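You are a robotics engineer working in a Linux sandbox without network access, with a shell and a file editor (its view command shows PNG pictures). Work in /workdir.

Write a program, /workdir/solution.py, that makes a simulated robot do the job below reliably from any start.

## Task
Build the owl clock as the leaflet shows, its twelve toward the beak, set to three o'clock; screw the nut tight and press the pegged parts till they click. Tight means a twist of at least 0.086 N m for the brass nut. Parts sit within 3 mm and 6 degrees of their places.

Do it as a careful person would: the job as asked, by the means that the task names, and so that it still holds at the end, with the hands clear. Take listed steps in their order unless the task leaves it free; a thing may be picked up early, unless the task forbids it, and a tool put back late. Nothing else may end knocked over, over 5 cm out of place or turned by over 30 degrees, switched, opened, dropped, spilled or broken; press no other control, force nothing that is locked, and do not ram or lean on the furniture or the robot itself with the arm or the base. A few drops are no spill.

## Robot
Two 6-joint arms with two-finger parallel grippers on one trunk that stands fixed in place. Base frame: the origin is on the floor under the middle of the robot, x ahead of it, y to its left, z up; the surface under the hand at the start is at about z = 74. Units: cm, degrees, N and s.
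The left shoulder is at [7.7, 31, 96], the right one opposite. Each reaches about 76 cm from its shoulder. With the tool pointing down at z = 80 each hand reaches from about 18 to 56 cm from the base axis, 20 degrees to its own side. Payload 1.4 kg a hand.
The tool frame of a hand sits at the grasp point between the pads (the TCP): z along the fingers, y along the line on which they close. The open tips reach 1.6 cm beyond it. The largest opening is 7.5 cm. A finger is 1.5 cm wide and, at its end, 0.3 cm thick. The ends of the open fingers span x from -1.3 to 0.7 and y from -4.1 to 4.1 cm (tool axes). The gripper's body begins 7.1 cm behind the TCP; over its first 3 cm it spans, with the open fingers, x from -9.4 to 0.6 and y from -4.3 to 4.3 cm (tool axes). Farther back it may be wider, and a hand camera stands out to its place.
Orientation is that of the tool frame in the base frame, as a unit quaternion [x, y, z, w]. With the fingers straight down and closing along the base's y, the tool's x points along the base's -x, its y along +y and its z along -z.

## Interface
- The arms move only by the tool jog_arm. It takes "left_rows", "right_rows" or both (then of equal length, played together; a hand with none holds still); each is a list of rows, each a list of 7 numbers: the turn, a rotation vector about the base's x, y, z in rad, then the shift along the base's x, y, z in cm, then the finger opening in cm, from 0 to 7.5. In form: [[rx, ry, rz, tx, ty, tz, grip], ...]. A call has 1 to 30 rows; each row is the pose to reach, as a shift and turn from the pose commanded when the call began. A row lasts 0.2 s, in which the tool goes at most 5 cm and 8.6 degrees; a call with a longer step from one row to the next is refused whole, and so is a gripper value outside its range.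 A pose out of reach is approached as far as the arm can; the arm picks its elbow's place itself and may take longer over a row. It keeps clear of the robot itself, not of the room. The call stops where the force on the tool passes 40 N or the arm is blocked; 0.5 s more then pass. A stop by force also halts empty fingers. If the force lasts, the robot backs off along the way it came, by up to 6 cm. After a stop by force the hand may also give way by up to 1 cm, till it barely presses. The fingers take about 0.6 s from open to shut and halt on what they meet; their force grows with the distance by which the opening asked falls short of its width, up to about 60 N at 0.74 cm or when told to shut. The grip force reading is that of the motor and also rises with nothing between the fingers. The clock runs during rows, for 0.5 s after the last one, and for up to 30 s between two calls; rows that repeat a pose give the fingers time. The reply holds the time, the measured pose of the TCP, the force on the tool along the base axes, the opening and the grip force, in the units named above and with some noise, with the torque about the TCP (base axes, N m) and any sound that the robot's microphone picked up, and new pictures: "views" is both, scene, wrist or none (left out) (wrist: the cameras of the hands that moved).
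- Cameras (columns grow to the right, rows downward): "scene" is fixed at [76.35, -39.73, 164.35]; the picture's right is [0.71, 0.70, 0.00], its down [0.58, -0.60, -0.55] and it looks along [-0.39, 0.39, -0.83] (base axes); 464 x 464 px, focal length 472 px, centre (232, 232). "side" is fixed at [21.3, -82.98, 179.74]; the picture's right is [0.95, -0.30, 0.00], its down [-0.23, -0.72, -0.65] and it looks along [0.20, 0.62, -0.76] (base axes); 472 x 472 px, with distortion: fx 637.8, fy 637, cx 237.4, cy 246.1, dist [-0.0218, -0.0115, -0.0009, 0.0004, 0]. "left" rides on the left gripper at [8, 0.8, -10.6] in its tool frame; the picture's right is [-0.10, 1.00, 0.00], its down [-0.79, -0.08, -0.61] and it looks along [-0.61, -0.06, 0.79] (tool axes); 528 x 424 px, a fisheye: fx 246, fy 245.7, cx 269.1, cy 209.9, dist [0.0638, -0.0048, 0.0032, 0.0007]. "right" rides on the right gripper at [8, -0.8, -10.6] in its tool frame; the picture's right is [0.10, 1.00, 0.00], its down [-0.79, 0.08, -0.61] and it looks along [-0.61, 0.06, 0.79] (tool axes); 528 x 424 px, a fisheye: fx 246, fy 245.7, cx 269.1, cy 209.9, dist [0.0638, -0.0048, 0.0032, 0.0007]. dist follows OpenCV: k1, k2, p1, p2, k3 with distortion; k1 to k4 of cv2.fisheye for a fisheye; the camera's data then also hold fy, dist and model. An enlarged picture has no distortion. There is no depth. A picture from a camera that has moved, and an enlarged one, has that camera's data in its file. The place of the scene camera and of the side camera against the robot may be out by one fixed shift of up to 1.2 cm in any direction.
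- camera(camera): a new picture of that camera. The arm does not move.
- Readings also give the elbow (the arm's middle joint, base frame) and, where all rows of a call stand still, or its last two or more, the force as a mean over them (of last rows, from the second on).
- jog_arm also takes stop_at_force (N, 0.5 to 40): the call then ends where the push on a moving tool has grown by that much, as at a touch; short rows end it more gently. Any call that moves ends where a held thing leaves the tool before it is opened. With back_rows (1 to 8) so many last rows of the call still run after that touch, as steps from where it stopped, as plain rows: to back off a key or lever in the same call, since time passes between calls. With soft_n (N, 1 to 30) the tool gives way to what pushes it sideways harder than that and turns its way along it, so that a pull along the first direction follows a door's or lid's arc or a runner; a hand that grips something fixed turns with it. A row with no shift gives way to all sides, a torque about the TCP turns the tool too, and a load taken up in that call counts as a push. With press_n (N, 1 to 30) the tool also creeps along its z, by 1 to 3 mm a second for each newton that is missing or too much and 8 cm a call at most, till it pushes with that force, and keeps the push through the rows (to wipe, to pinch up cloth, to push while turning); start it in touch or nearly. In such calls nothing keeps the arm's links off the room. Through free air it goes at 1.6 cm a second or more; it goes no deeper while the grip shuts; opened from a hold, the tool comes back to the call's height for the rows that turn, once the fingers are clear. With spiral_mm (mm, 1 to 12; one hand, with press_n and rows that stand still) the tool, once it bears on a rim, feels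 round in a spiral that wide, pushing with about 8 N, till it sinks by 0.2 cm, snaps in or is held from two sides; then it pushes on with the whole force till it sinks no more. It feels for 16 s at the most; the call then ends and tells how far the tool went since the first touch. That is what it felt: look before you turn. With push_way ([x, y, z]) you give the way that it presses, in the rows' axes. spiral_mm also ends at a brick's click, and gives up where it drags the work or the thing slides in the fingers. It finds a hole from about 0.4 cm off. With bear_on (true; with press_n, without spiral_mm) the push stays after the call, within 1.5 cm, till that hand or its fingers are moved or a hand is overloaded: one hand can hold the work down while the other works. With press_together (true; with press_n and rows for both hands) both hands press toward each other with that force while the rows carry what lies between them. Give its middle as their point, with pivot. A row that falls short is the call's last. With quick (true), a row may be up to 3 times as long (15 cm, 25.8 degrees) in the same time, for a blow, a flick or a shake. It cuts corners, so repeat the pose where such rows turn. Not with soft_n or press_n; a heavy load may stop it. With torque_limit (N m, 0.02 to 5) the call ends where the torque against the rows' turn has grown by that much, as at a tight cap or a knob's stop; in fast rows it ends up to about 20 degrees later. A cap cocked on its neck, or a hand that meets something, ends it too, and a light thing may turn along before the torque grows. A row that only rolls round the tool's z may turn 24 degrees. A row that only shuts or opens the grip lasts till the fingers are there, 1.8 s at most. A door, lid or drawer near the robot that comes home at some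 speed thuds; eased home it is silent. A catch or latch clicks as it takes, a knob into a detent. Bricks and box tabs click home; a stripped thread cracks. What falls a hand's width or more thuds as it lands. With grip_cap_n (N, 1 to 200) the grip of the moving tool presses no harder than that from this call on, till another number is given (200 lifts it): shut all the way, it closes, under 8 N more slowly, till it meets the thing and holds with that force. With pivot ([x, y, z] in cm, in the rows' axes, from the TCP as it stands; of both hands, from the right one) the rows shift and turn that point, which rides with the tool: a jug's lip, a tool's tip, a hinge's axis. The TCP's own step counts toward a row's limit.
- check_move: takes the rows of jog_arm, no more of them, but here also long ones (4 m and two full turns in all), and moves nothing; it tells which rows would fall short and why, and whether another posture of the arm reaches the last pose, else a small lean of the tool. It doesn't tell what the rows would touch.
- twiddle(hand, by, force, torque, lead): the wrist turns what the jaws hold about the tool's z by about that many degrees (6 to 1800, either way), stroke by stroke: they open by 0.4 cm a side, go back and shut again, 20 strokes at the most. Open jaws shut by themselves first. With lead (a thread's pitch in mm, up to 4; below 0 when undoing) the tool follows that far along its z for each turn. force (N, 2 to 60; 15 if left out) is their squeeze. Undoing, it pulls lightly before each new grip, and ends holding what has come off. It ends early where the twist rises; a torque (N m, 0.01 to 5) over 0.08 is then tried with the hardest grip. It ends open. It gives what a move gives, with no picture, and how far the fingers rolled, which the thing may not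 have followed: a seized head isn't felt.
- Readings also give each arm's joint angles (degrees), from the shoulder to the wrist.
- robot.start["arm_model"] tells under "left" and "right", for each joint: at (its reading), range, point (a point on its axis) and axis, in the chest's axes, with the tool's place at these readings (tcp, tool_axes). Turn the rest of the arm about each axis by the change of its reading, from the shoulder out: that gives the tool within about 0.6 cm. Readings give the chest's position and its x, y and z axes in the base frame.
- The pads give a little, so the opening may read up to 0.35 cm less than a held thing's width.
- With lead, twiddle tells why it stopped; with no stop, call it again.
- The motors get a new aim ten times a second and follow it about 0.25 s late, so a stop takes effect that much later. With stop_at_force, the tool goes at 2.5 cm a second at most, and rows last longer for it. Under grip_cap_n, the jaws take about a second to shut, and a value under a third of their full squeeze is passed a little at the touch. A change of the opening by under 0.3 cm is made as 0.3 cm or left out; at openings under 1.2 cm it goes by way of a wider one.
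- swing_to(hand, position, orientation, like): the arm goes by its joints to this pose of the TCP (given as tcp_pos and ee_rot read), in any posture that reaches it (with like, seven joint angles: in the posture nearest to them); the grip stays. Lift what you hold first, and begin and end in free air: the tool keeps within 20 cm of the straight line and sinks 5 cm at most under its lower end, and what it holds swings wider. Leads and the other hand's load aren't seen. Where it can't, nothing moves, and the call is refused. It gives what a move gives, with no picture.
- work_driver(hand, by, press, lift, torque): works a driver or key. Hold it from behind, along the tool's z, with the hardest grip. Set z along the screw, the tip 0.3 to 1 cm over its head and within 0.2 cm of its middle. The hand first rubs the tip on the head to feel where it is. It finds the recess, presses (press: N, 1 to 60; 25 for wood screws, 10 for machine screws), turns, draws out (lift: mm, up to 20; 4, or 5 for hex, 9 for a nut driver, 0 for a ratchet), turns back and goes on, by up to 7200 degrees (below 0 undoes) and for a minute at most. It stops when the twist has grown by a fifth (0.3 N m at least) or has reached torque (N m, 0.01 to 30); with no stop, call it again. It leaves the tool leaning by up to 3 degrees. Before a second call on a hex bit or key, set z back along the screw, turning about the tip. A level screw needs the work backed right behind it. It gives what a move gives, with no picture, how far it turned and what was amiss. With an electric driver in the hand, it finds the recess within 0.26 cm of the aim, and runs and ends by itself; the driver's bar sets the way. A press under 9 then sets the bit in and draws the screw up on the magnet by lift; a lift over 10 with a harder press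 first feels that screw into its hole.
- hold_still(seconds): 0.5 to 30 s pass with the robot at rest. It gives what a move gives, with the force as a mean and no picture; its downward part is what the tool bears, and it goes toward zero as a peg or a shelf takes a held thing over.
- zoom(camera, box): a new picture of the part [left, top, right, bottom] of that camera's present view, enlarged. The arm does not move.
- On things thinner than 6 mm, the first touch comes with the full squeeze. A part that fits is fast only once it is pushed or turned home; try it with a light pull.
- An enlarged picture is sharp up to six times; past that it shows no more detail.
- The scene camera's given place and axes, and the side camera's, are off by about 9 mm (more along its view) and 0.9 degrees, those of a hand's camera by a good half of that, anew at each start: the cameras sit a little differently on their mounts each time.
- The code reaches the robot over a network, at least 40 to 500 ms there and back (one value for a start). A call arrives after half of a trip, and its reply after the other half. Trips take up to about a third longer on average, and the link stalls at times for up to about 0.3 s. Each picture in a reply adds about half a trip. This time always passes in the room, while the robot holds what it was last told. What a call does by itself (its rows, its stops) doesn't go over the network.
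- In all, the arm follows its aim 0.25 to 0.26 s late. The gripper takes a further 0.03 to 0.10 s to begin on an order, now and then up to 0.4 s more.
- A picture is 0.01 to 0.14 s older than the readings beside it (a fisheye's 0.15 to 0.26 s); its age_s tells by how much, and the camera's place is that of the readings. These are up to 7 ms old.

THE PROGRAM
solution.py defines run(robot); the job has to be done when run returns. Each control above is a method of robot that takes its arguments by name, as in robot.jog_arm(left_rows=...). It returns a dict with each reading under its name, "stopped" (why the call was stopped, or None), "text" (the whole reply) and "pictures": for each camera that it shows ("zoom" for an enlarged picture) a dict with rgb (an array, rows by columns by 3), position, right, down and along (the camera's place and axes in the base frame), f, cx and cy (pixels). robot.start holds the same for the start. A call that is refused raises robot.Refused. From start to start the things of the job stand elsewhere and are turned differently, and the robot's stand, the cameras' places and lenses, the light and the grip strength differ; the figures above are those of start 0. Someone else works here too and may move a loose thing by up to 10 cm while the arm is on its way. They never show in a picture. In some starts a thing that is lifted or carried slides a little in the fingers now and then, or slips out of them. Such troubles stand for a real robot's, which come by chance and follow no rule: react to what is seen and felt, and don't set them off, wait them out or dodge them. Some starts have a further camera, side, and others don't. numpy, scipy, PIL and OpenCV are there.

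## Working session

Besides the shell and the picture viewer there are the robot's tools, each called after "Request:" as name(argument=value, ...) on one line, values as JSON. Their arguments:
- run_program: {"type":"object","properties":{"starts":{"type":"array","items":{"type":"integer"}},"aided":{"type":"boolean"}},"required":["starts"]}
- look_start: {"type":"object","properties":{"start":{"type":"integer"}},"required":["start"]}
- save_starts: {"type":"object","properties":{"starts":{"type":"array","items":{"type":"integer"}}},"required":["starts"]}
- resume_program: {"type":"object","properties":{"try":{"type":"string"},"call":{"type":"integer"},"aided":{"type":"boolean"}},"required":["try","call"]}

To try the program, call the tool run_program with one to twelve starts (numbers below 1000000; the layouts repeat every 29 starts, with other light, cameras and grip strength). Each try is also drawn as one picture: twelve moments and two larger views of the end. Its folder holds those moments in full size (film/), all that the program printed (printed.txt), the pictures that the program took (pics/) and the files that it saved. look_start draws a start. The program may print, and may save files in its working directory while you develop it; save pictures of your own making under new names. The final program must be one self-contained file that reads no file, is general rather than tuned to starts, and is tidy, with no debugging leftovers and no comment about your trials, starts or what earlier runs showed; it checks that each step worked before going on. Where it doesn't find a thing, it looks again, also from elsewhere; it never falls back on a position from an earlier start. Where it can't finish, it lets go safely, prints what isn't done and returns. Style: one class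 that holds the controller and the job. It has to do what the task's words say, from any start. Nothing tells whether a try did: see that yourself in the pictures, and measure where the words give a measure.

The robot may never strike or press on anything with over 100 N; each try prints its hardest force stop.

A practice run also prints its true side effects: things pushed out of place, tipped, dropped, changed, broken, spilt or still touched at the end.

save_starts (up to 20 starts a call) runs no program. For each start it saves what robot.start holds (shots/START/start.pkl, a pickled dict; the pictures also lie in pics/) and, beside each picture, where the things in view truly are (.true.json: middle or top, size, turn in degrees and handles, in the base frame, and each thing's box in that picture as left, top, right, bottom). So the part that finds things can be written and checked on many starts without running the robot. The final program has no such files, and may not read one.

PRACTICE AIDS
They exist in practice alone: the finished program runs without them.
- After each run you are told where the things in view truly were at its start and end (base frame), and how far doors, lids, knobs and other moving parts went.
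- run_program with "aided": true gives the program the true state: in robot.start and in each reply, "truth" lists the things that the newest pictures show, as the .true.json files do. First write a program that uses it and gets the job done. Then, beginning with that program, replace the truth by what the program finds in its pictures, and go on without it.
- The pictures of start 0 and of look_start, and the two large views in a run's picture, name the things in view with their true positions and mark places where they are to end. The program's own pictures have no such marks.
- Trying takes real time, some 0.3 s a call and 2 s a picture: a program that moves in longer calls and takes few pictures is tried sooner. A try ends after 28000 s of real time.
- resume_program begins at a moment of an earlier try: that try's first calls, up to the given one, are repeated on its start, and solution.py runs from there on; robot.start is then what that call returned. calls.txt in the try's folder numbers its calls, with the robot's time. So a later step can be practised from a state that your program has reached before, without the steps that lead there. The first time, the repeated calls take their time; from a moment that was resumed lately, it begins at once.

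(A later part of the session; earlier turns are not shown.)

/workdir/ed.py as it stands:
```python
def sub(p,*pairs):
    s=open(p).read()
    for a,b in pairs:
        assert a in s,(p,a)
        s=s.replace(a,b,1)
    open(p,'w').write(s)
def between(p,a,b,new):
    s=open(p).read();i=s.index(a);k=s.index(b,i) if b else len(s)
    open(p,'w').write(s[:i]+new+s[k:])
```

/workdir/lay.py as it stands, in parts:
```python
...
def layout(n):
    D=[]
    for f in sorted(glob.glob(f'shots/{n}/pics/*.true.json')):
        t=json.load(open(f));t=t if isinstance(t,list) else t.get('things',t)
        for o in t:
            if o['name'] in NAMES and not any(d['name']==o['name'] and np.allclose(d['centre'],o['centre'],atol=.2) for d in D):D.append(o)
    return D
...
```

```bash
cd /workdir && cat runs/021_start0/printed.txt | grep -v -E 'approach|pick |look \[|in hand' | cut -c1-260 | tail -n +22 | head -150
```

```text
[773]    truth [([0.05, 0.0, 3.8, -39.0], 0)] [([-0.05, 0.02, 2.9, -1.0], 0)] [([0.05, 0.01, 1.3, 0.0], 0)] [-82.0]
[775] turned 219.64 [  0.11  -0.07   3.63  -0.34   0.16 101.76] [ 3.3 -3.3  1.8] [-0.01, 0.03, 0.09]
[784] retake 0.87 [0.04 0.12 0.09] [ 0.13  0.06  0.05  0.14 -0.01 -0.04]
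[785]    truth [([0.05, 0.0, 3.7, 104.0], 0)] [([-0.05, 0.02, 2.9, -2.0], 0)] [([0.04, 0.01, 1.3, -1.0], 0)] [-82.0]
[787] turned 219.61 [   0.14   -0.17    3.52    0.34   -0.9  -118.03] [ 3.3 -4.3  1.8] [0.03, 0.03, 0.1]
[796] retake 0.87 [-0.03 -0.13  0.14] [-0.   -0.02  0.03  0.06  0.16 -0.16]
[797]    truth [([0.05, 0.0, 3.7, -114.0], 0)] [([-0.05, 0.02, 2.9, -1.0], 0)] [([0.04, 0.01, 1.3, -1.0], 0)] [-82.0]
[799] turned 219.94 [ 0.17 -0.16  3.4  -0.59 -0.32 21.96] [ 3.9 -3.3  2.1] [0.0, 0.09, 0.1]
[808] retake 0.87 [-0.16  0.19  0.17] [-0.03 -0.14  0.04  0.29  0.12 -0.21]
[809]    truth [([0.05, 0.0, 3.6, 26.0], 1)] [([-0.05, 0.02, 2.9, -1.0], 0)] [([0.05, 0.01, 1.3, 0.0], 0)] [-82.0]
[811] turned 219.79 [  0.24  -0.15   3.29  -0.86   0.66 161.99] [ 2.3 -3.1  1.7] [0.04, 0.01, 0.03]
[820] retake None None [ 0.1   0.04  0.16 -0.21 -0.09  0.11]
[821]    truth [([0.05, 0.0, 3.6, 167.0], 0)] [([-0.05, 0.02, 2.9, -2.0], 0)] [([0.04, 0.01, 1.3, -1.0], 0)] [-82.0]
   [822 jog_arm] stopped in row 8 (left hand): the torque grew by the amount asked; the commanded pose is now the measured one | stopped in row 8 (left hand): the torque grew by the amount asked; the commanded pose is now the measured one
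[822] turned 40.71 [  0.07  -0.18   3.26   0.27   1.11 121.15] [1.4 0.1 1.3] [-0.02, -0.08, -0.07]
[823]    truth [([0.05, 0.0, 3.6, 127.0], 1)] [([0.04, -0.09, 2.8, -7.0], 1)] [([0.04, 0.01, 1.3, -1.0], 1)] [-82.0]
[831] retake 0.87 [0.19 0.08 0.22] [ 0.08 -0.01  0.1  -0.15 -0.1   0.15]
[832]    truth [([0.05, 0.0, 3.6, 127.0], 0)] [([0.16, 0.09, 2.9, -7.0], 0)] [([0.05, 0.01, 1.3, 0.0], 0)] [-82.0]
   [833 jog_arm] stopped in row 17 (left hand): the torque grew by the amount asked; the commanded pose is now the measured one | stopped in row 17 (left hand): the torque grew by the amount asked; the commanded pose is now the measured one
[833] turned 112.14 [ 0.1   0.15  3.19 -0.09 -0.2   9.14] [-0.1  1.7  2.5] [-0.02, 0.0, -0.07]
[834]    truth [([0.05, 0.0, 3.5, 15.0], 0)] [([0.05, 0.0, 2.9, -22.0], 0)] [([0.03, 0.01, 1.3, -2.0], 0)] [-82.0]
[843] retake None None [ 0.08 -0.05  0.07 -0.05  0.02  0.07]
[844]    truth [([0.05, 0.0, 3.5, 16.0], 1)] [([0.15, -0.01, 2.9, -20.0], 1)] [([0.05, 0.01, 1.3, 0.0], 1)] [-82.0]
[846] turned 219.29 [ -0.03  -0.01   3.13   0.83   0.35 149.6 ] [ 5.1 -3.2  1.7] [0.05, 0.08, 0.07]
[855] retake 0.87 [-0.03  0.01  0.28] [ 0.08  0.01 -0.06  0.04 -0.04  0.25]
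[856]    truth [([0.05, 0.0, 3.5, 167.0], 0)] [([0.05, 0.0, 2.9, -21.0], 0)] [([0.05, 0.01, 1.3, 0.0], 0)] [-82.0]
[858] turned 219.01 [  0.11  -0.17   3.12  -0.19  -0.89 -69.49] [ 3.3 -4.3  2.1] [0.07, 0.02, 0.16]
[867] retake None None [ 0.    0.17  0.09 -0.22 -0.02 -0.14]
[868]    truth [([0.05, 0.0, 3.4, -43.0], 0)] [([-0.05, 0.02, 2.9, -31.0], 0)] [([0.05, 0.01, 1.3, 0.0], 0)] [-82.0]
[870] turned 219.59 [ 0.16 -0.04  3.13  0.09  0.04 70.67] [ 4.5 -2.4  1.6] [-0.06, 0.05, 0.09]
[880] retake 0.87 [-0.09  0.1   0.19] [ 0.12  0.03  0.03 -0.12  0.01  0.2 ]
[881]    truth [([0.05, 0.0, 3.4, 105.0], 0)] [([0.07, 0.1, 2.9, -45.0], 0)] [([0.05, 0.01, 1.3, 0.0], 0)] [-82.0]
[883] turned 219.25 [   0.14   -0.26    3.14    0.25   -1.1  -148.86] [ 2.6 -4.6  2. ] [0.14, 0.03, 0.18]
[892] retake 0.89 [ 0.06 -0.28  0.13] [ 0.23  0.08 -0.03  0.12 -0.02  0.22]
[893]    truth [([-0.05, 0.02, 3.3, -105.0], 0)] [([-0.03, 0.12, 2.9, -51.0], 0)] [([-0.05, 0.03, 1.3, 0.0], 0)] [-82.0]
   [894 jog_arm] stopped in row 4 (left hand): the torque grew by the amount asked; the commanded pose is now the measured one | stopped in row 4 (left hand): the torque grew by the amount asked; the commanded pose is now the measured one
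[894] turned 13.11 [  -0.24    0.21    3.13   -1.1     0.25 -161.98] [ 1.2 -0.4  1.3] [0.01, -0.06, -0.02]
[895]    truth [([0.05, 0.0, 3.3, -111.0], 0)] [([0.07, 0.1, 2.9, -51.0], 0)] [([0.05, 0.01, 1.3, 0.0], 0)] [-82.0]
[904] retake 0.84 [-0.11  0.34  0.08] [ 0.05 -0.07 -0.04  0.07  0.1  -0.07]
[905]    truth [([0.05, 0.0, 3.3, -110.0], 0)] [([0.07, 0.1, 2.9, -51.0], 0)] [([0.05, 0.01, 1.3, 0.0], 0)] [-82.0]
[908] step 5.47 [-5.35  0.71  5.88] [-0.02, -0.02, 0.13] -0.9
[908]    truth [([0.05, 0.0, 3.3, -116.0], 0)] [([0.07, 0.1, 2.9, -53.0], 0)] [([0.03, 0.01, 1.3, -2.0], 0)] [-82.0]
[910] step 5.47 [-5.01  2.57  6.6 ] [-0.08, 0.03, 0.19] -1.34
[910]    truth [([0.05, 0.0, 3.3, -121.0], 0)] [([0.07, 0.1, 2.9, -53.0], 0)] [([0.03, 0.01, 1.3, -2.0], 0)] [-82.0]
[912] step 4.86 [-6.54  0.69  6.72] [-0.01, -0.11, 0.23] -1.78
[912]    truth [([0.05, 0.0, 3.3, -126.0], 1)] [([0.07, 0.1, 2.8, -53.0], 1)] [([0.03, 0.01, 1.3, -2.0], 1)] [-82.0]
[914] step 4.78 [-5.73  1.76  6.98] [-0.01, -0.08, 0.33] -1.76
[914]    truth [([0.05, 0.0, 3.3, -129.0], 1)] [([0.07, 0.1, 2.8, -53.0], 1)] [([0.03, 0.01, 1.3, -2.0], 1)] [-82.0]
[916] step 5.43 [-5.36  1.82  6.96] [0.02, -0.01, 0.1] -1.17
[916]    truth [([0.05, 0.0, 3.3, -135.0], 1)] [([0.07, 0.1, 2.8, -53.0], 1)] [([0.03, 0.01, 1.3, -2.0], 1)] [-82.0]
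[918] step 4.85 [-5.91  2.64  6.69] [-0.09, -0.13, 0.24] -1.63
[918]    truth [([0.05, 0.0, 3.3, -138.0], 1)] [([0.07, 0.1, 2.8, -53.0], 1)] [([0.03, 0.01, 1.3, -2.0], 1)] [-82.0]
[920] step 5.22 [-4.51  2.16  6.11] [0.01, 0.01, 0.17] -1.24
[920]    truth [([0.05, 0.0, 3.3, -143.0], 1)] [([0.07, 0.1, 2.7, -53.0], 1)] [([0.03, 0.01, 1.2, -2.0], 1)] [-82.0]
[922] step 5.04 [-5.68  3.16  6.03] [-0.02, -0.05, 0.13] -1.52
[922]    truth [([0.05, 0.0, 3.3, -148.0], 2)] [([0.07, 0.1, 2.7, -53.0], 2)] [([0.03, 0.01, 1.2, -2.0], 1)] [-82.0]
[924] step 5.01 [-5.68  2.31  5.79] [-0.02, 0.0, 0.2] -1.46
[924]    truth [([0.05, 0.0, 3.3, -153.0], 1)] [([0.07, 0.1, 2.7, -53.0], 1)] [([0.03, 0.01, 1.2, -2.0], 1)] [-82.0]
[926] step 4.76 [-5.7   3.05  6.38] [-0.03, -0.01, 0.19] -1.73
[926]    truth [([0.05, 0.0, 3.3, -158.0], 2)] [([0.07, 0.1, 2.7, -53.0], 2)] [([0.03, 0.01, 1.2, -2.0], 2)] [-82.0]
[928] step 4.8 [-3.9   1.29  6.36] [-0.02, 0.02, 0.2] -1.68
[928]    truth [([0.05, 0.0, 3.3, -163.0], 2)] [([0.07, 0.1, 2.7, -53.0], 2)] [([0.03, 0.01, 1.2, -2.0], 2)] [-82.0]
[930] step 4.81 [-6.14  2.26  6.04] [-0.04, 0.01, 0.22] -1.59
[930]    truth [([0.05, 0.0, 3.3, -168.0], 2)] [([0.07, 0.1, 2.7, -53.0], 2)] [([0.03, 0.01, 1.2, -2.0], 2)] [-82.0]
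[932] step 4.54 [-5.94  2.54  6.22] [0.03, -0.07, 0.22] -1.87
[932]    truth [([0.05, 0.0, 3.3, -172.0], 2)] [([0.07, 0.1, 2.7, -53.0], 2)] [([0.03, 0.01, 1.2, -2.0], 2)] [-82.0]
[934] step 4.69 [-4.5   2.7   6.65] [-0.03, 0.04, 0.2] -1.78
[934]    truth [([0.05, 0.0, 3.3, -176.0], 2)] [([0.07, 0.1, 2.7, -53.0], 2)] [([0.03, 0.01, 1.2, -2.0], 2)] [-82.0]
[940] DONE nut 0.84 0.99 [  0.02   0.03   3.3    0.     0.   128.37] [0.02 0.07 1.2  0.   0.   0.81] [([0.05, 0.0, 3.3, -176.0], 0)] [([0.04, 0.01, 1.3, -1.0], 0)] [([0.07, 0.1, 2.9, -52.0], 0)]
checkpoint step11 call 940
[940] plan hour left 240.0 32.0 6.02 [  54.   28.   74.   -0.   -0. -160.]
[950] gap 1.47 1.57 31.5
[953] lifted [ 0.03  0.1  -0.12  0.25  0.38 -0.21] 0.99
[959] laid True
[959] plan hour left 90.0 8.0 1.59 None
[966] gap 1.45 1.57 30.2
[969] lifted [0.   0.13 0.07 0.04 0.19 0.83] 0.74
[990] lined up 9 [ 0.05  0.02 -0.   -0.47 -0.62  0.  ] -0.5
[991] dipped [ 0.05  0.04  0.41 -0.59 -0.96  0.07]
[992] slid [ 0.03  0.04 -0.83] [-2.1  0.9 10.4]
[993] slid [-0.02  0.02 -0.85] [ 0.4  0.4 11. ]
[994] slid [-0.02 -0.01 -0.84] [-1.5 -0.8 11.3]
[995] slid [-0.02  0.04 -0.85] [ 0.6  0.4 11.5]
[996] slid [-0.02  0.   -0.82] [-1.8  0.  12.5]
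[997] slid [-0.03  0.04 -0.84] [ 1.9 -1.4 12.5]
[999] [ 0.08  0.02 -0.87 -0.7  -0.38 -1.03] [([-0.03, -0.1, 5.0, -89.0], 1)]
[1000] push 5 [ 2.9 -0.7 13.1] [-0.01  0.04 -0.93]
[1001] push 8 [-1.3  1.9 12.9] [ 0.03  0.05 -0.86]
[1002] push 11 [ 0.6  0.2 15.3] [ 0.07  0.07 -0.82]
[1003] push 14 [-2.2  1.9 17.2] [ 0.08  0.06 -0.78]
   [1004 jog_arm] None | heard: snap, snap
[1004] push 17 [ 0.6  1.1 15.3] [0.05 0.07 0.3 ]
[1010] DONE hour 0.64 0.9 [  0.03  -0.01   4.1    0.     0.   -89.04] [-0.01 -0.01  1.2   0.    0.   -1.42] [([-0.01, -0.0, 4.1, -89.0], 0)] [([-0.05, 0.03, 1.2, 0.0], 0)] [([-0.03, 0.12, 2.8, -51.0], 0)]
checkpoint step12 call 1010
[1010] plan minute left 60.0 8.0 0.66 None
[1019] gap 1.47 1.57 28.6
[1022] lifted [-0.01 -0.04  0.02 -0.15  0.33 -3.44] 0.88
[1032] lined up 1 [ 0.03  0.05  0.    0.01 -0.31  0.03] -0.61
[1033] dipped [ 0.07 -0.01  0.09 -0.1  -0.42 -0.15]
[1040] lined up 2 [ 0.    0.02  0.   -0.34 -0.54 -0.03] -0.62
[1041] dipped [ 0.08 -0.03  0.1  -0.37 -0.63 -0.1 ]
[1050] lined up 4 [-0.02  0.03  0.   -0.34 -0.37 -0.11] -0.43
[1051] dipped [-0.05 -0.03  0.66 -0.68 -0.55 -0.23]
   [1052 jog_arm] None | heard: snap
[1052] slid [-0.04  0.05  0.1 ] [ 2.6 -1.1  7. ]
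[1054] [-0.07  0.03  0.05 -0.69 -0.52 -0.1 ] [([0.05, -0.04, 4.9, 0.0], 1)]
[1055] push 5 [1.  0.4 9.3] [-0.11 -0.04  0.13]
[1056] push 8 [-0.2  0.9 11.4] [-0.07  0.    0.17]
[1057] push 11 [-0.9  0.9 15.4] [-0.04 -0.01  0.2 ]
[1058] push 14 [ 2.7 -1.4 18.7] [-0.04 -0.    0.24]
[1059] push 17 [ 0.8  0.5 21.4] [-0.01  0.02  0.29]
[1060] push 20 [ 0.   1.5 22.4] [0.05 0.01 0.36]
[1061] push 23 [ 2.2  0.7 26.5] [ 0.25 -0.09  0.59]
[1067] DONE minute 0.83 0.93 [0.01 0.03 5.   0.   0.   0.01] [ 0.03  0.05  1.2   0.    0.   -5.37] [([0.05, -0.04, 5.0, 0.0], 0)] [([-0.05, 0.03, 1.2, 0.0], 0)] [([-0.03, 0.12, 2.8, -51.0], 0)]
checkpoint step13 call 1067
[1067] plan cap left 90.0 8.0 0.09 None
[1075] gap 1.22 1.29 26.3
[1078] lifted [ 0.01 -0.05 -0.11 -0.52  0.29 -0.24] 0.9
[1093] lined up 5 [ 0.03  0.06  0.   -0.4  -0.82 -0.18] -0.49
[1094] dipped [ 0.01  0.01 -0.01 -0.47 -0.65 -0.14]
[1101] lined up 2 [ 0.02  0.06  0.   -0.6  -0.82 -0.01] -0.57
[1102] dipped [ 0.09  0.05  0.02 -0.53 -0.78 -0.05]
[1113] lined up 6 [-0.03  0.06  0.   -0.58 -0.52  0.22] -0.46
[1114] dipped [ 0.    0.07  0.01 -0.55 -0.45  0.15]
[1127] lined up 8 [-0.05  0.07  0.   -0.51 -0.61 -0.07] -0.58
[1128] dipped [-0.06  0.1  -0.01 -0.39 -0.4  -0.02]
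[1147] lined up 14 [-0.05 -0.03  0.   -0.42 -0.79  0.05] -0.42
[1148] dipped [-0.01 -0.01 -0.06 -0.4  -0.68  0.02]
[1157] lined up 4 [-0.02  0.04  0.   -0.48 -0.68 -0.12] -0.49
[1158] dipped [-0.    0.09 -0.06 -0.37 -0.53 -0.01]
[1173] lined up 10 [ 0.03  0.07  0.   -0.2  -0.54  0.13] -0.42
[1174] dipped [ 0.09  0.04  0.39 -0.3  -0.8   0.01]
[1175] slid [ 0.14 -0.12 -0.24] [-5.9  2.9  5.4]
[1177] [ 0.09 -0.05 -0.28 -0.02 -1.02 14.99] [([-0.05, 0.02, 5.9, -15.0], 1)]
[1178] push 5 [-0.9  1.2  8.6] [ 0.1  -0.11 -0.22]
[1179] push 8 [-0.6  0.  13.1] [ 0.17 -0.05 -0.15]
[1180] push 11 [ 0.5  0.2 15.6] [ 0.19 -0.04 -0.11]
   [1181 jog_arm] None | heard: snap
[1181] push 14 [-1.3  0.7 16.5] [ 0.21 -0.12  0.12]
[1187] DONE cap 0.95 None [  0.02   0.01   5.8    0.     0.   -15.09] [ 0.01  0.02  1.2   0.    0.   -5.41] [([0.05, 0.0, 5.8, -15.0], 0)] [([-0.05, 0.03, 1.2, 0.0], 0)] [([-0.03, 0.12, 2.8, -51.0], 0)]
checkpoint step14 call 1187
```

```bash
cd /workdir
cat t2.py; cat lay.py; python3 - <<'E'
from lay import *
import numpy as np
for n in range(15):
    out=[]
    for t in layout(n):
        c=np.array(t['centre'][:2]);d=[np.linalg.norm(c-[6,s]) for s in(30,-30)];k=int(np.argmin(d));az=np.degrees(np.arctan2(c[1]-(30,-30)[k],c[0]-6))
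        if min(d)>58 or t['name']=='owl board':out.append(f"{t['name'].split()[-1] if 'hand' not in t['name'] and 'disc' not in t['name'] else t['name'].split()[0]}:{min(d):.0f}"+(f"/{abs((t['yaw']+90-az+90)%180-90):.0f}" if t['name'] in('owl wing',) else ''))
    print(n,' '.join(out))
E
```

```text
from dev import *
from lay import layout
print(len(FINGER_POINTS))
for n in map(int,sys.argv[1:]):
    j=OwlClockBuilder(Record(start=pickle.load(open(f'shots/{n}/start.pkl','rb'))))
    for t in layout(n):j.add_thing(NAMES[t['name']],truepose(t))
    j.board=j.named('board')[0];out=[];t0=time.time()
    for job in leaflet_steps():
        part=[p for p in j.named(job.kind) if not p.done][0];s=job.kind+':'
        for k in range(3):
            p=j.plan(job,part)
            if not np.isfinite(p.cost):s+='NONE';break
            s+=f"{p.arm.hand[0]}{p.grasp.lean/DEG:.0f}"
            if p.spot is None:s+=f"={p.cost:.1f}";break
            s+=f"({p.spot[0,3]:.0f},{p.spot[1,3]:.0f})";j.put(part,p.spot)
        j.put(part,j.goal_of(job),j.board);part.done=True;out.append(s)
    print(n,round(time.time()-t0),' '.join(out))
import json,os,glob,numpy as np
from shapes import *
def layout(n):
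    D=[]
    for f in sorted(glob.glob(f'shots/{n}/pics/*.true.json')):
        t=json.load(open(f));t=t if isinstance(t,list) else t.get('things',t)
        for o in t:
            if o['name'] in NAMES and not any(d['name']==o['name'] and np.allclose(d['centre'],o['centre'],atol=.2) for d in D):D.append(o)
    return D
if __name__=='__main__':
  for n in range(15):
    D=layout(n);s=pickle.load(open(f'shots/{n}/start.pkl','rb'))
    print(n,len(D),' '.join(f"{NAMES[o['name']][:4]}({o['centre'][0]:.0f},{o['centre'][1]:.0f},{o['yaw']:.0f})" for o in sorted(D,key=lambda o:list(NAMES).index(o['name']))),np.round(s['left_tcp_pos']),np.round(s['right_tcp_pos']))
0 board:41 hour:58 pupil:61 pupil:62
1 board:51 eye:64 minute:64
2 board:43 cap:58
3 board:43
4 board:55 wing:62/65
5 board:38 movement:61 wing:59/15 wing:65/17
6 board:46 wing:61/84 pupil:64
7 board:46 eye:61 nut:69 minute:63 cap:62
8 board:48 face:61 hour:62 wing:60/48 wing:58/40
9 board:42 wing:64/83 wing:64/60
10 board:50 eye:67 wing:63/38 pupil:64
11 board:50 eye:65 eye:65 cap:68 pupil:62
12 board:48 eye:64 eye:63 wing:63/52
13 board:41 face:62
14 board:39
```

View /workdir/runs/021_start0/film.png

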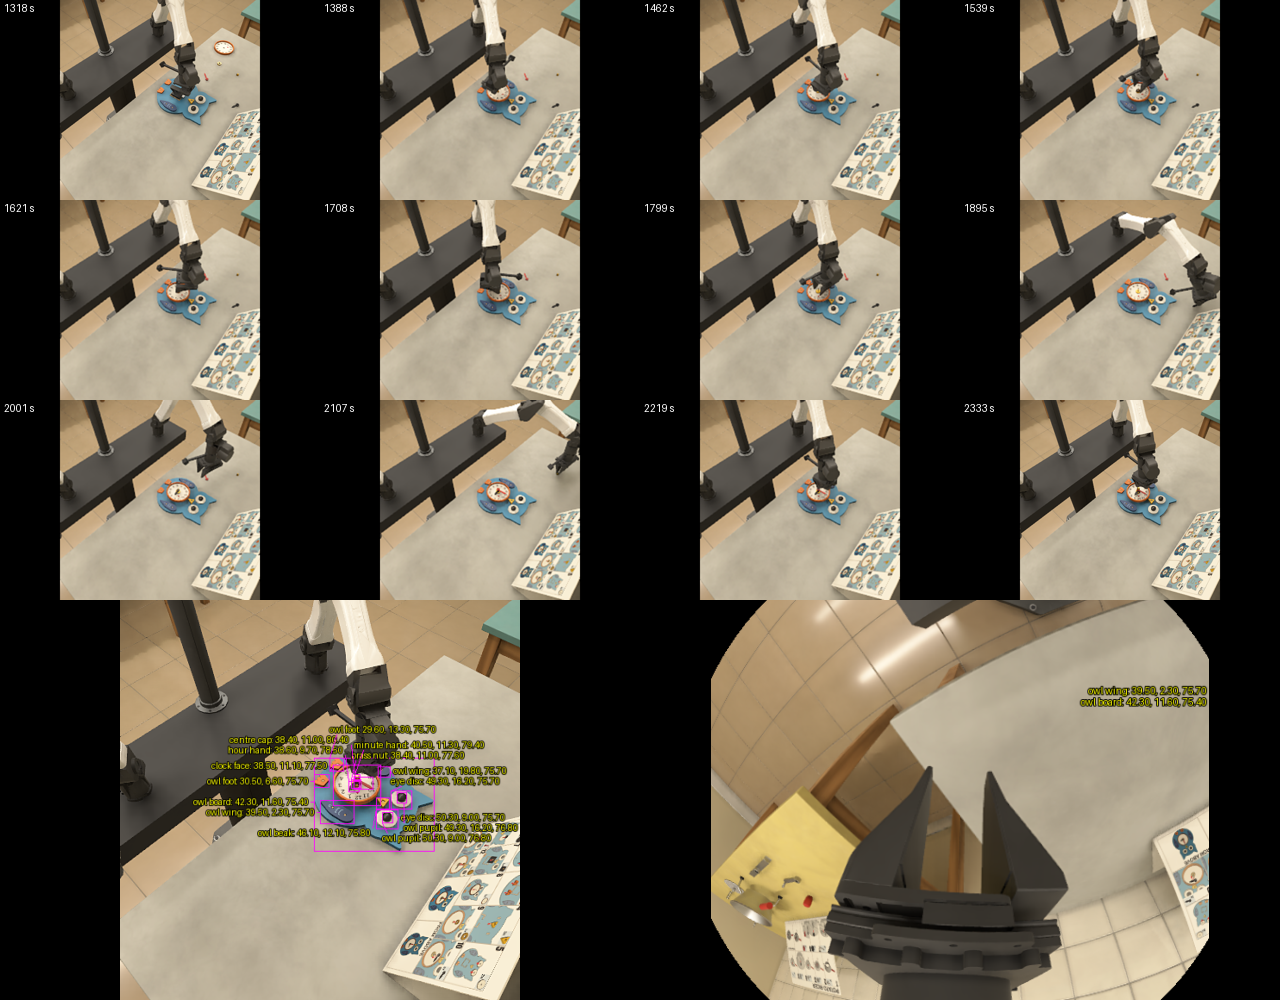

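```bash
cd /workdir && ls && wc -l src/*.py *.py && cat src/a_geometry.py src/b_models.py
```

```text
__pycache__
dev.py
ed.py
exp.py
kin.py
lay.py
m1.py
m10.py
m11.py
m12.py
m13.py
m14.py
m15.py
m2.py
m3.py
m4.py
m5.py
m6.py
m7.py
m8.py
m9.py
mont.py
pics
runs
shapes.py
shots
solution.py
src
start0
t1.py
t2.py
tmp
vis.py
   123 src/a_geometry.py
   124 src/b_models.py
   210 src/c_pictures.py
    59 src/c_task.py
   328 src/d_controller.py
   211 src/e_planning.py
   174 src/f_skills.py
    59 dev.py
     9 ed.py
    41 exp.py
    89 kin.py
    13 lay.py
    16 m1.py
    17 m10.py
    29 m11.py
    13 m12.py
    33 m13.py
    27 m14.py
    18 m15.py
    57 m2.py
    10 m3.py
    11 m4.py
    16 m5.py
    20 m6.py
    21 m7.py
    12 m8.py
    27 m9.py
    12 mont.py
    85 shapes.py
    31 solution.py
     7 t1.py
    17 t2.py
   132 vis.py
  2051 total
"""Builds the owl clock with two soft arms, guided by the hand cameras.

Every thing has a small model made of convex solids. Fitting a model's edges to a picture gives
its pose; a Kalman filter joins these fits into the places of the things and the errors of the
arms. Units: cm, rad and N, unless a name says degrees.
"""
import itertools
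from types import SimpleNamespace as Record

import cv2
import numpy as np
from scipy.spatial import ConvexHull
from scipy.spatial.transform import Rotation

DEG = np.pi / 180
TABLE = 74.0
HANDS = ('left', 'right')


# ------------------------------------------------------------------ poses

def unit(v):
    return v / (np.linalg.norm(v, axis=-1, keepdims=True) + 1e-12)


def wrap(angle):
    return (angle + np.pi) % (2 * np.pi) - np.pi


def pose(shift=(0, 0, 0), turn=(0, 0, 0)):
    """A 4x4 pose from a shift and a rotation vector or matrix."""
    turn = np.asarray(turn, float)
    T = np.eye(4)
    T[:3, :3] = turn if turn.ndim == 2 else cv2.Rodrigues(turn)[0]
    T[:3, 3] = shift
    return T


def spin(axis, angle):
    """Poses that turn about the x (0), y (1) or z (2) axis; the angle may be an array."""
    i, j = (axis + 1) % 3, (axis + 2) % 3
    T = np.zeros(np.shape(angle) + (4, 4)) + np.eye(4)
    T[..., i, i] = T[..., j, j] = np.cos(angle)
    T[..., j, i] = np.sin(angle)
    T[..., i, j] = -T[..., j, i]
    return T


def flat(x=0., y=0., z=0., yaw=0.):
    T = spin(2, yaw)
    T[:3, 3] = x, y, z
    return T


def inverse(T):
    return pose(-T[:3, :3].T @ T[:3, 3], T[:3, :3].T)


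def apply(T, points):
    return np.asarray(points, float) @ T[:3, :3].T + T[:3, 3]


def turn_of(R):
    return Rotation.from_matrix(R[:3, :3]).as_rotvec()


def yaw_of(T):
    return np.arctan2(T[1, 0], T[0, 0])


def nudge(T, step):
    """T moved by a shift and a turn given in its own axes."""
    return T @ pose(step[:3], step[3:])


def step_between(A, B):
    """The step with which nudge takes A to B."""
    D = inverse(A) @ B
    return np.r_[D[:3, 3], turn_of(D)]


def raised(T, height):
    return flat(z=height) @ T


# ------------------------------------------------------------------ the arm's geometry

DOWN = np.diag([-1., 1, -1, 1])
SHOULDER_OFFSET, UPPER_ARM, FOREARM, ELBOW_BEND, WRIST_LINK = 2.0, 26.4, 25.224, 13.761 * DEG, 7.4
WRIST_IN_TOOL = np.array([-4.4, 0, -16.63])


def forward(shoulder, q):
    """The tool's pose at the joint angles q."""
    pitch = np.cumsum(q[1:4]) - [0, ELBOW_BEND, 0]
    links = np.array([UPPER_ARM, FOREARM, WRIST_LINK])
    T = spin(1, pitch[2] - np.pi) @ spin(0, q[4] - np.pi / 2) @ spin(2, q[5]) @ DOWN
    T[:3, 3] = [SHOULDER_OFFSET + links @ np.sin(pitch), 0, links @ np.cos(pitch)] - T[:3, :3] @ WRIST_IN_TOOL
    return flat(*shoulder, -q[0]) @ T


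def backward(shoulder, T):
    """Joint angles for one tool pose or many, and by how many cm each lies within reach."""
    wrist = T[..., :3, 3] + T[..., :3, :3] @ WRIST_IN_TOOL - shoulder
    q1 = -np.arctan2(wrist[..., 1], wrist[..., 0])
    M = spin(2, q1) @ T @ DOWN
    pitch = np.pi + np.arctan2(M[..., 0, 2], M[..., 2, 2])
    q5 = np.pi / 2 - np.arcsin(np.clip(M[..., 1, 2], -1, 1))
    q6 = np.arctan2(M[..., 1, 0], M[..., 1, 1])
    out = np.hypot(wrist[..., 0], wrist[..., 1]) - SHOULDER_OFFSET - WRIST_LINK * np.sin(pitch)
    up = wrist[..., 2] - WRIST_LINK * np.cos(pitch)
    span = np.hypot(out, up)
    bend = np.arccos(np.clip((span ** 2 - UPPER_ARM ** 2 - FOREARM ** 2) / (2 * UPPER_ARM * FOREARM), -1, .999))
    q2 = np.arctan2(out, up) - np.arctan2(FOREARM * np.sin(bend), UPPER_ARM + FOREARM * np.cos(bend))
    q3 = bend + ELBOW_BEND
    return np.stack([q1, q2, q3, pitch - q2 - q3, q5, q6], -1), UPPER_ARM + FOREARM - span


def upright(x, y, z, yaw=0., lean=0.):
    """A tool pose pointing down, its fingers leaning forward in the direction yaw."""
    return flat(x, y, z, yaw) @ spin(1, -lean) @ DOWN


# ------------------------------------------------------------------ models of the things

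def oval(x, y, a, b=None, n=32):
    t = (np.arange(n) + .5) * 2 * np.pi / n
    k = 2 / (1 + np.cos(np.pi / n))
    return np.c_[x + a * k * np.cos(t), y + (b or a) * k * np.sin(t)]


def circle(radius, n=32):
    return oval(0, 0, radius, n=n)


def box(x, y, a, b=None):
    return np.array([[1, 1], [-1, 1], [-1, -1], [1, -1]]) * [a, b or a] + [x, y]


def mirrored(*outlines):
    half = np.vstack(outlines)
    return np.vstack([half, half * [-1, 1]])


def stack(outline, *levels):
    """The corners of an outline repeated at some heights; a level (z, k) also scales it by k."""
    outline = np.asarray(outline, float)
    middle = (outline.max(0) + outline.min(0)) / 2
    levels = [level if isinstance(level, tuple) else (level, 1.) for level in levels]
    return np.vstack([np.c_[middle + (outline - middle) * k, np.full(len(outline), z)] for z, k in levels])


def solid(tint, corners, lines='outline', pitch=.15, opaque=True):
    """A convex solid with sample points along its edges.

    lines says which edges show: its 'outline', the rim of its 'top', the mouth of a 'hole', or
    the 'waist' of a recess.
    """
    corners = np.asarray(corners, float)
    hull = ConvexHull(corners)
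    normals = hull.equations[:, :3]
    face, corner = np.divmod(np.arange(3 * len(normals)), 3)
    other = hull.neighbors[face, corner]
    sharp = (face < other) & ((normals[face] * normals[other]).sum(1) < .999999)
    face, corner, other = face[sharp], corner[sharp], other[sharp]
    start, end = (corners[hull.simplices[face, (corner + k) % 3]] for k in (1, 2))
    swap = normals[face, 2] > normals[other, 2]
    lower, upper = np.where(swap, other, face), np.where(swap, face, other)
    counts = np.ceil(np.linalg.norm(end - start, axis=1) / pitch).astype(int).clip(1)
    edge = np.repeat(np.arange(len(counts)), counts)
    share = (np.concatenate([np.arange(n) for n in counts]) + .5) / counts[edge]
    planes = np.unique(hull.equations.round(6), axis=0)
    middle = (corners.max(0) + corners.min(0)) / 2
    return Record(tint=tint, lines=lines, corners=corners, planes=planes, middle=middle,
                  opaque=opaque and lines in ('outline', 'top'),
                  radius=np.linalg.norm(corners - middle, axis=1).max(),
                  points=start[edge] + (end - start)[edge] * share[:, None], along=unit(end - start)[edge],
                  lower=normals[lower][edge], upper=normals[upper][edge])


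def hole(tint, outline, z):
    return solid(tint, stack(outline, z - .01, z), 'hole')


def board_model():
    ear = np.vstack([oval(8.2, 17.96, .43, n=16), [[8.82, 12], [4., 15.4]]])
    plates = oval(0, 0, 11.8, 10.5, 64), oval(0, 11, 9.2, 5.8, 48), ear, ear * [-1, 1]
    model = [solid('blue', stack(outline, 0, 1.2), 'top', .5) for outline in plates]
    walls = [box(0, -2.87, 3.02, .15)]
    pegs = [stack(box(0, 8.3, .34), 1.2, 1.8, (2.1, .8))]
    for side in (-1, 1):
        walls += [box(side * 2.87, 0, .15, 2.72), box(side * 1.97, 2.87, 1.05, .15)]
        pegs += [stack(oval(side * 8.8, y, .28, n=12), 1.2, 1.87, (2.1, .8)) for y in (2.6, -1.2)]
        pegs += [stack(box(side * 3.4, -8.1, .34), 1.2, 1.8, (2.1, .8)),
                 stack(oval(side * 3.6, 11.5, .385, n=12), 1.2, 2.7, (2.9, .8))]
    return (model + [solid('warm', stack(wall, 1.2, 1.83), pitch=.4) for wall in walls]
            + [solid('warm', peg, pitch=.2) for peg in pegs])


def hand_model(tint, widths, lengths, bore):
    blade = mirrored([[widths[0], .5], [widths[1], lengths[0]], [.02, lengths[1]]])
    return [solid(tint, stack(circle(.787), 0, .74, (.8, .93))), solid(tint, stack(blade, 0, .25)),
            hole('light', circle(bore, 12), .8)]


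def gripper_model(gap):
    """The two fingers, in the tool's frame."""
    knee = [[.796, 0, -1.222], [.796, .753, -1.222], [-2.398, 0, -1.222], [-2.398, .376, -1.222]]
    tip = [[.779, .009, 1.47], [.779, .279, 1.47], [-.292, .009, 1.508], [-.292, .279, 1.508], [-1.378, 0, .272]]
    root = [[.6, .2, -7], [.864, 3.106, -7], [-7.473, .396, -7], [-3, 3, -7]]
    return [solid('dark', (np.array(corners) + [0, gap / 2, 0]) * [1, side, 1], pitch=pitch)
            for side in (-1, 1) for corners, pitch in ((tip + knee, .1), (knee + root, .4))]


GRIPPER_BODY = [solid('dark', stack(box(-4.4, 0, 5, 5), -25, -7.1), pitch=9)]

# A part's origin lies under its hole, and its y axis points to the owl's head when it is in place.
MODELS = dict(
    board=board_model(),
    wing=[solid('navy', stack(np.vstack([oval(0, 1.702, 1.794, 2.396), oval(0, -.763, 1.739, 2.871),
                                         oval(0, -5.406, .288, n=12)]), 0, .9), pitch=.25),
          hole('light', oval(0, 1.9, .336, n=12), .9), hole('light', oval(0, -1.9, .336, n=12), .9)],
    foot=[solid('warm', stack(mirrored(oval(.974, .806, .287, n=12), oval(1.484, -.809, .287, n=12)), 0, .9)),
          *[solid('warm', stack(oval(x, -1.197, .588, n=20), 0, .83)) for x in (-1.246, 0, 1.246)],
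          hole('light', box(0, 0, .392), .9)],
    beak=[solid('warm', stack(mirrored(oval(1.187, .705, .178, n=12), oval(0, -1.754, .178, n=12)), 0, 1.2)),
          hole('light', box(0, 0, .392), 1.2)],
    eye=[solid('white', stack(circle(2.6, 48), 0, .9), 'top', .2), hole('white', circle(.426, 16), .9)],
    pupil=[solid('dark', stack(circle(1.193), 0, .92, (1.13, .85), (1.3, .55), (1.4, .1)))],
    movement=[solid('dark', stack(box(0, 0, 2.55), 0, 1.6), pitch=.25),
              solid('white', stack(box(0, 3.25, .77, .7), .3, 1.), 'top'),
              solid('brass', stack(circle(.495, 16), 1.6, 2.66, (2.9, .8)), pitch=.1),
              solid('any', stack(circle(.29, 12), 2.9, 3.65, (3.74, .8)), pitch=.1),
              solid('brass', stack(circle(.176, 12), 3.74, 5.01, (5.2, .6)), pitch=.1)],
    face=[solid('warm', stack(circle(6.104, 64), 0, 1.23, (1.4, .972)), pitch=.4, opaque=False),
          solid('warm', stack(circle(5.507, 64), .382, 1.259), 'waist', .4),
          solid('red', stack([[0, 3.198], [.573, 2.231], [-.573, 2.231]], .382, .39), 'top', .1, opaque=False),
          hole('white', circle(.548, 16), .382), solid(None, stack(circle(6.), 0, .36), pitch=9)],
    nut=[solid('brass', stack(circle(1.21), (0, .941), .578, (.8, .91)), pitch=.3),
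         hole('any', circle(1.1), .8), hole('any', circle(.53, 16), .8)],
    hour=hand_model('dark', (.393, .56), (2.296, 3.474), .299),
    minute=hand_model('red', (.298, .422), (3.784, 4.961), .197),
    cap=[solid('brass', stack(circle(.647), 0, .697, (1.1, .609)), pitch=.1)])
SHAFT_ABOVE_FACE = MODELS['movement'][2:] + [solid(None, stack(circle(3), 1.5, 2.), pitch=9)]
ROUND = ('eye', 'pupil', 'nut', 'cap')
```

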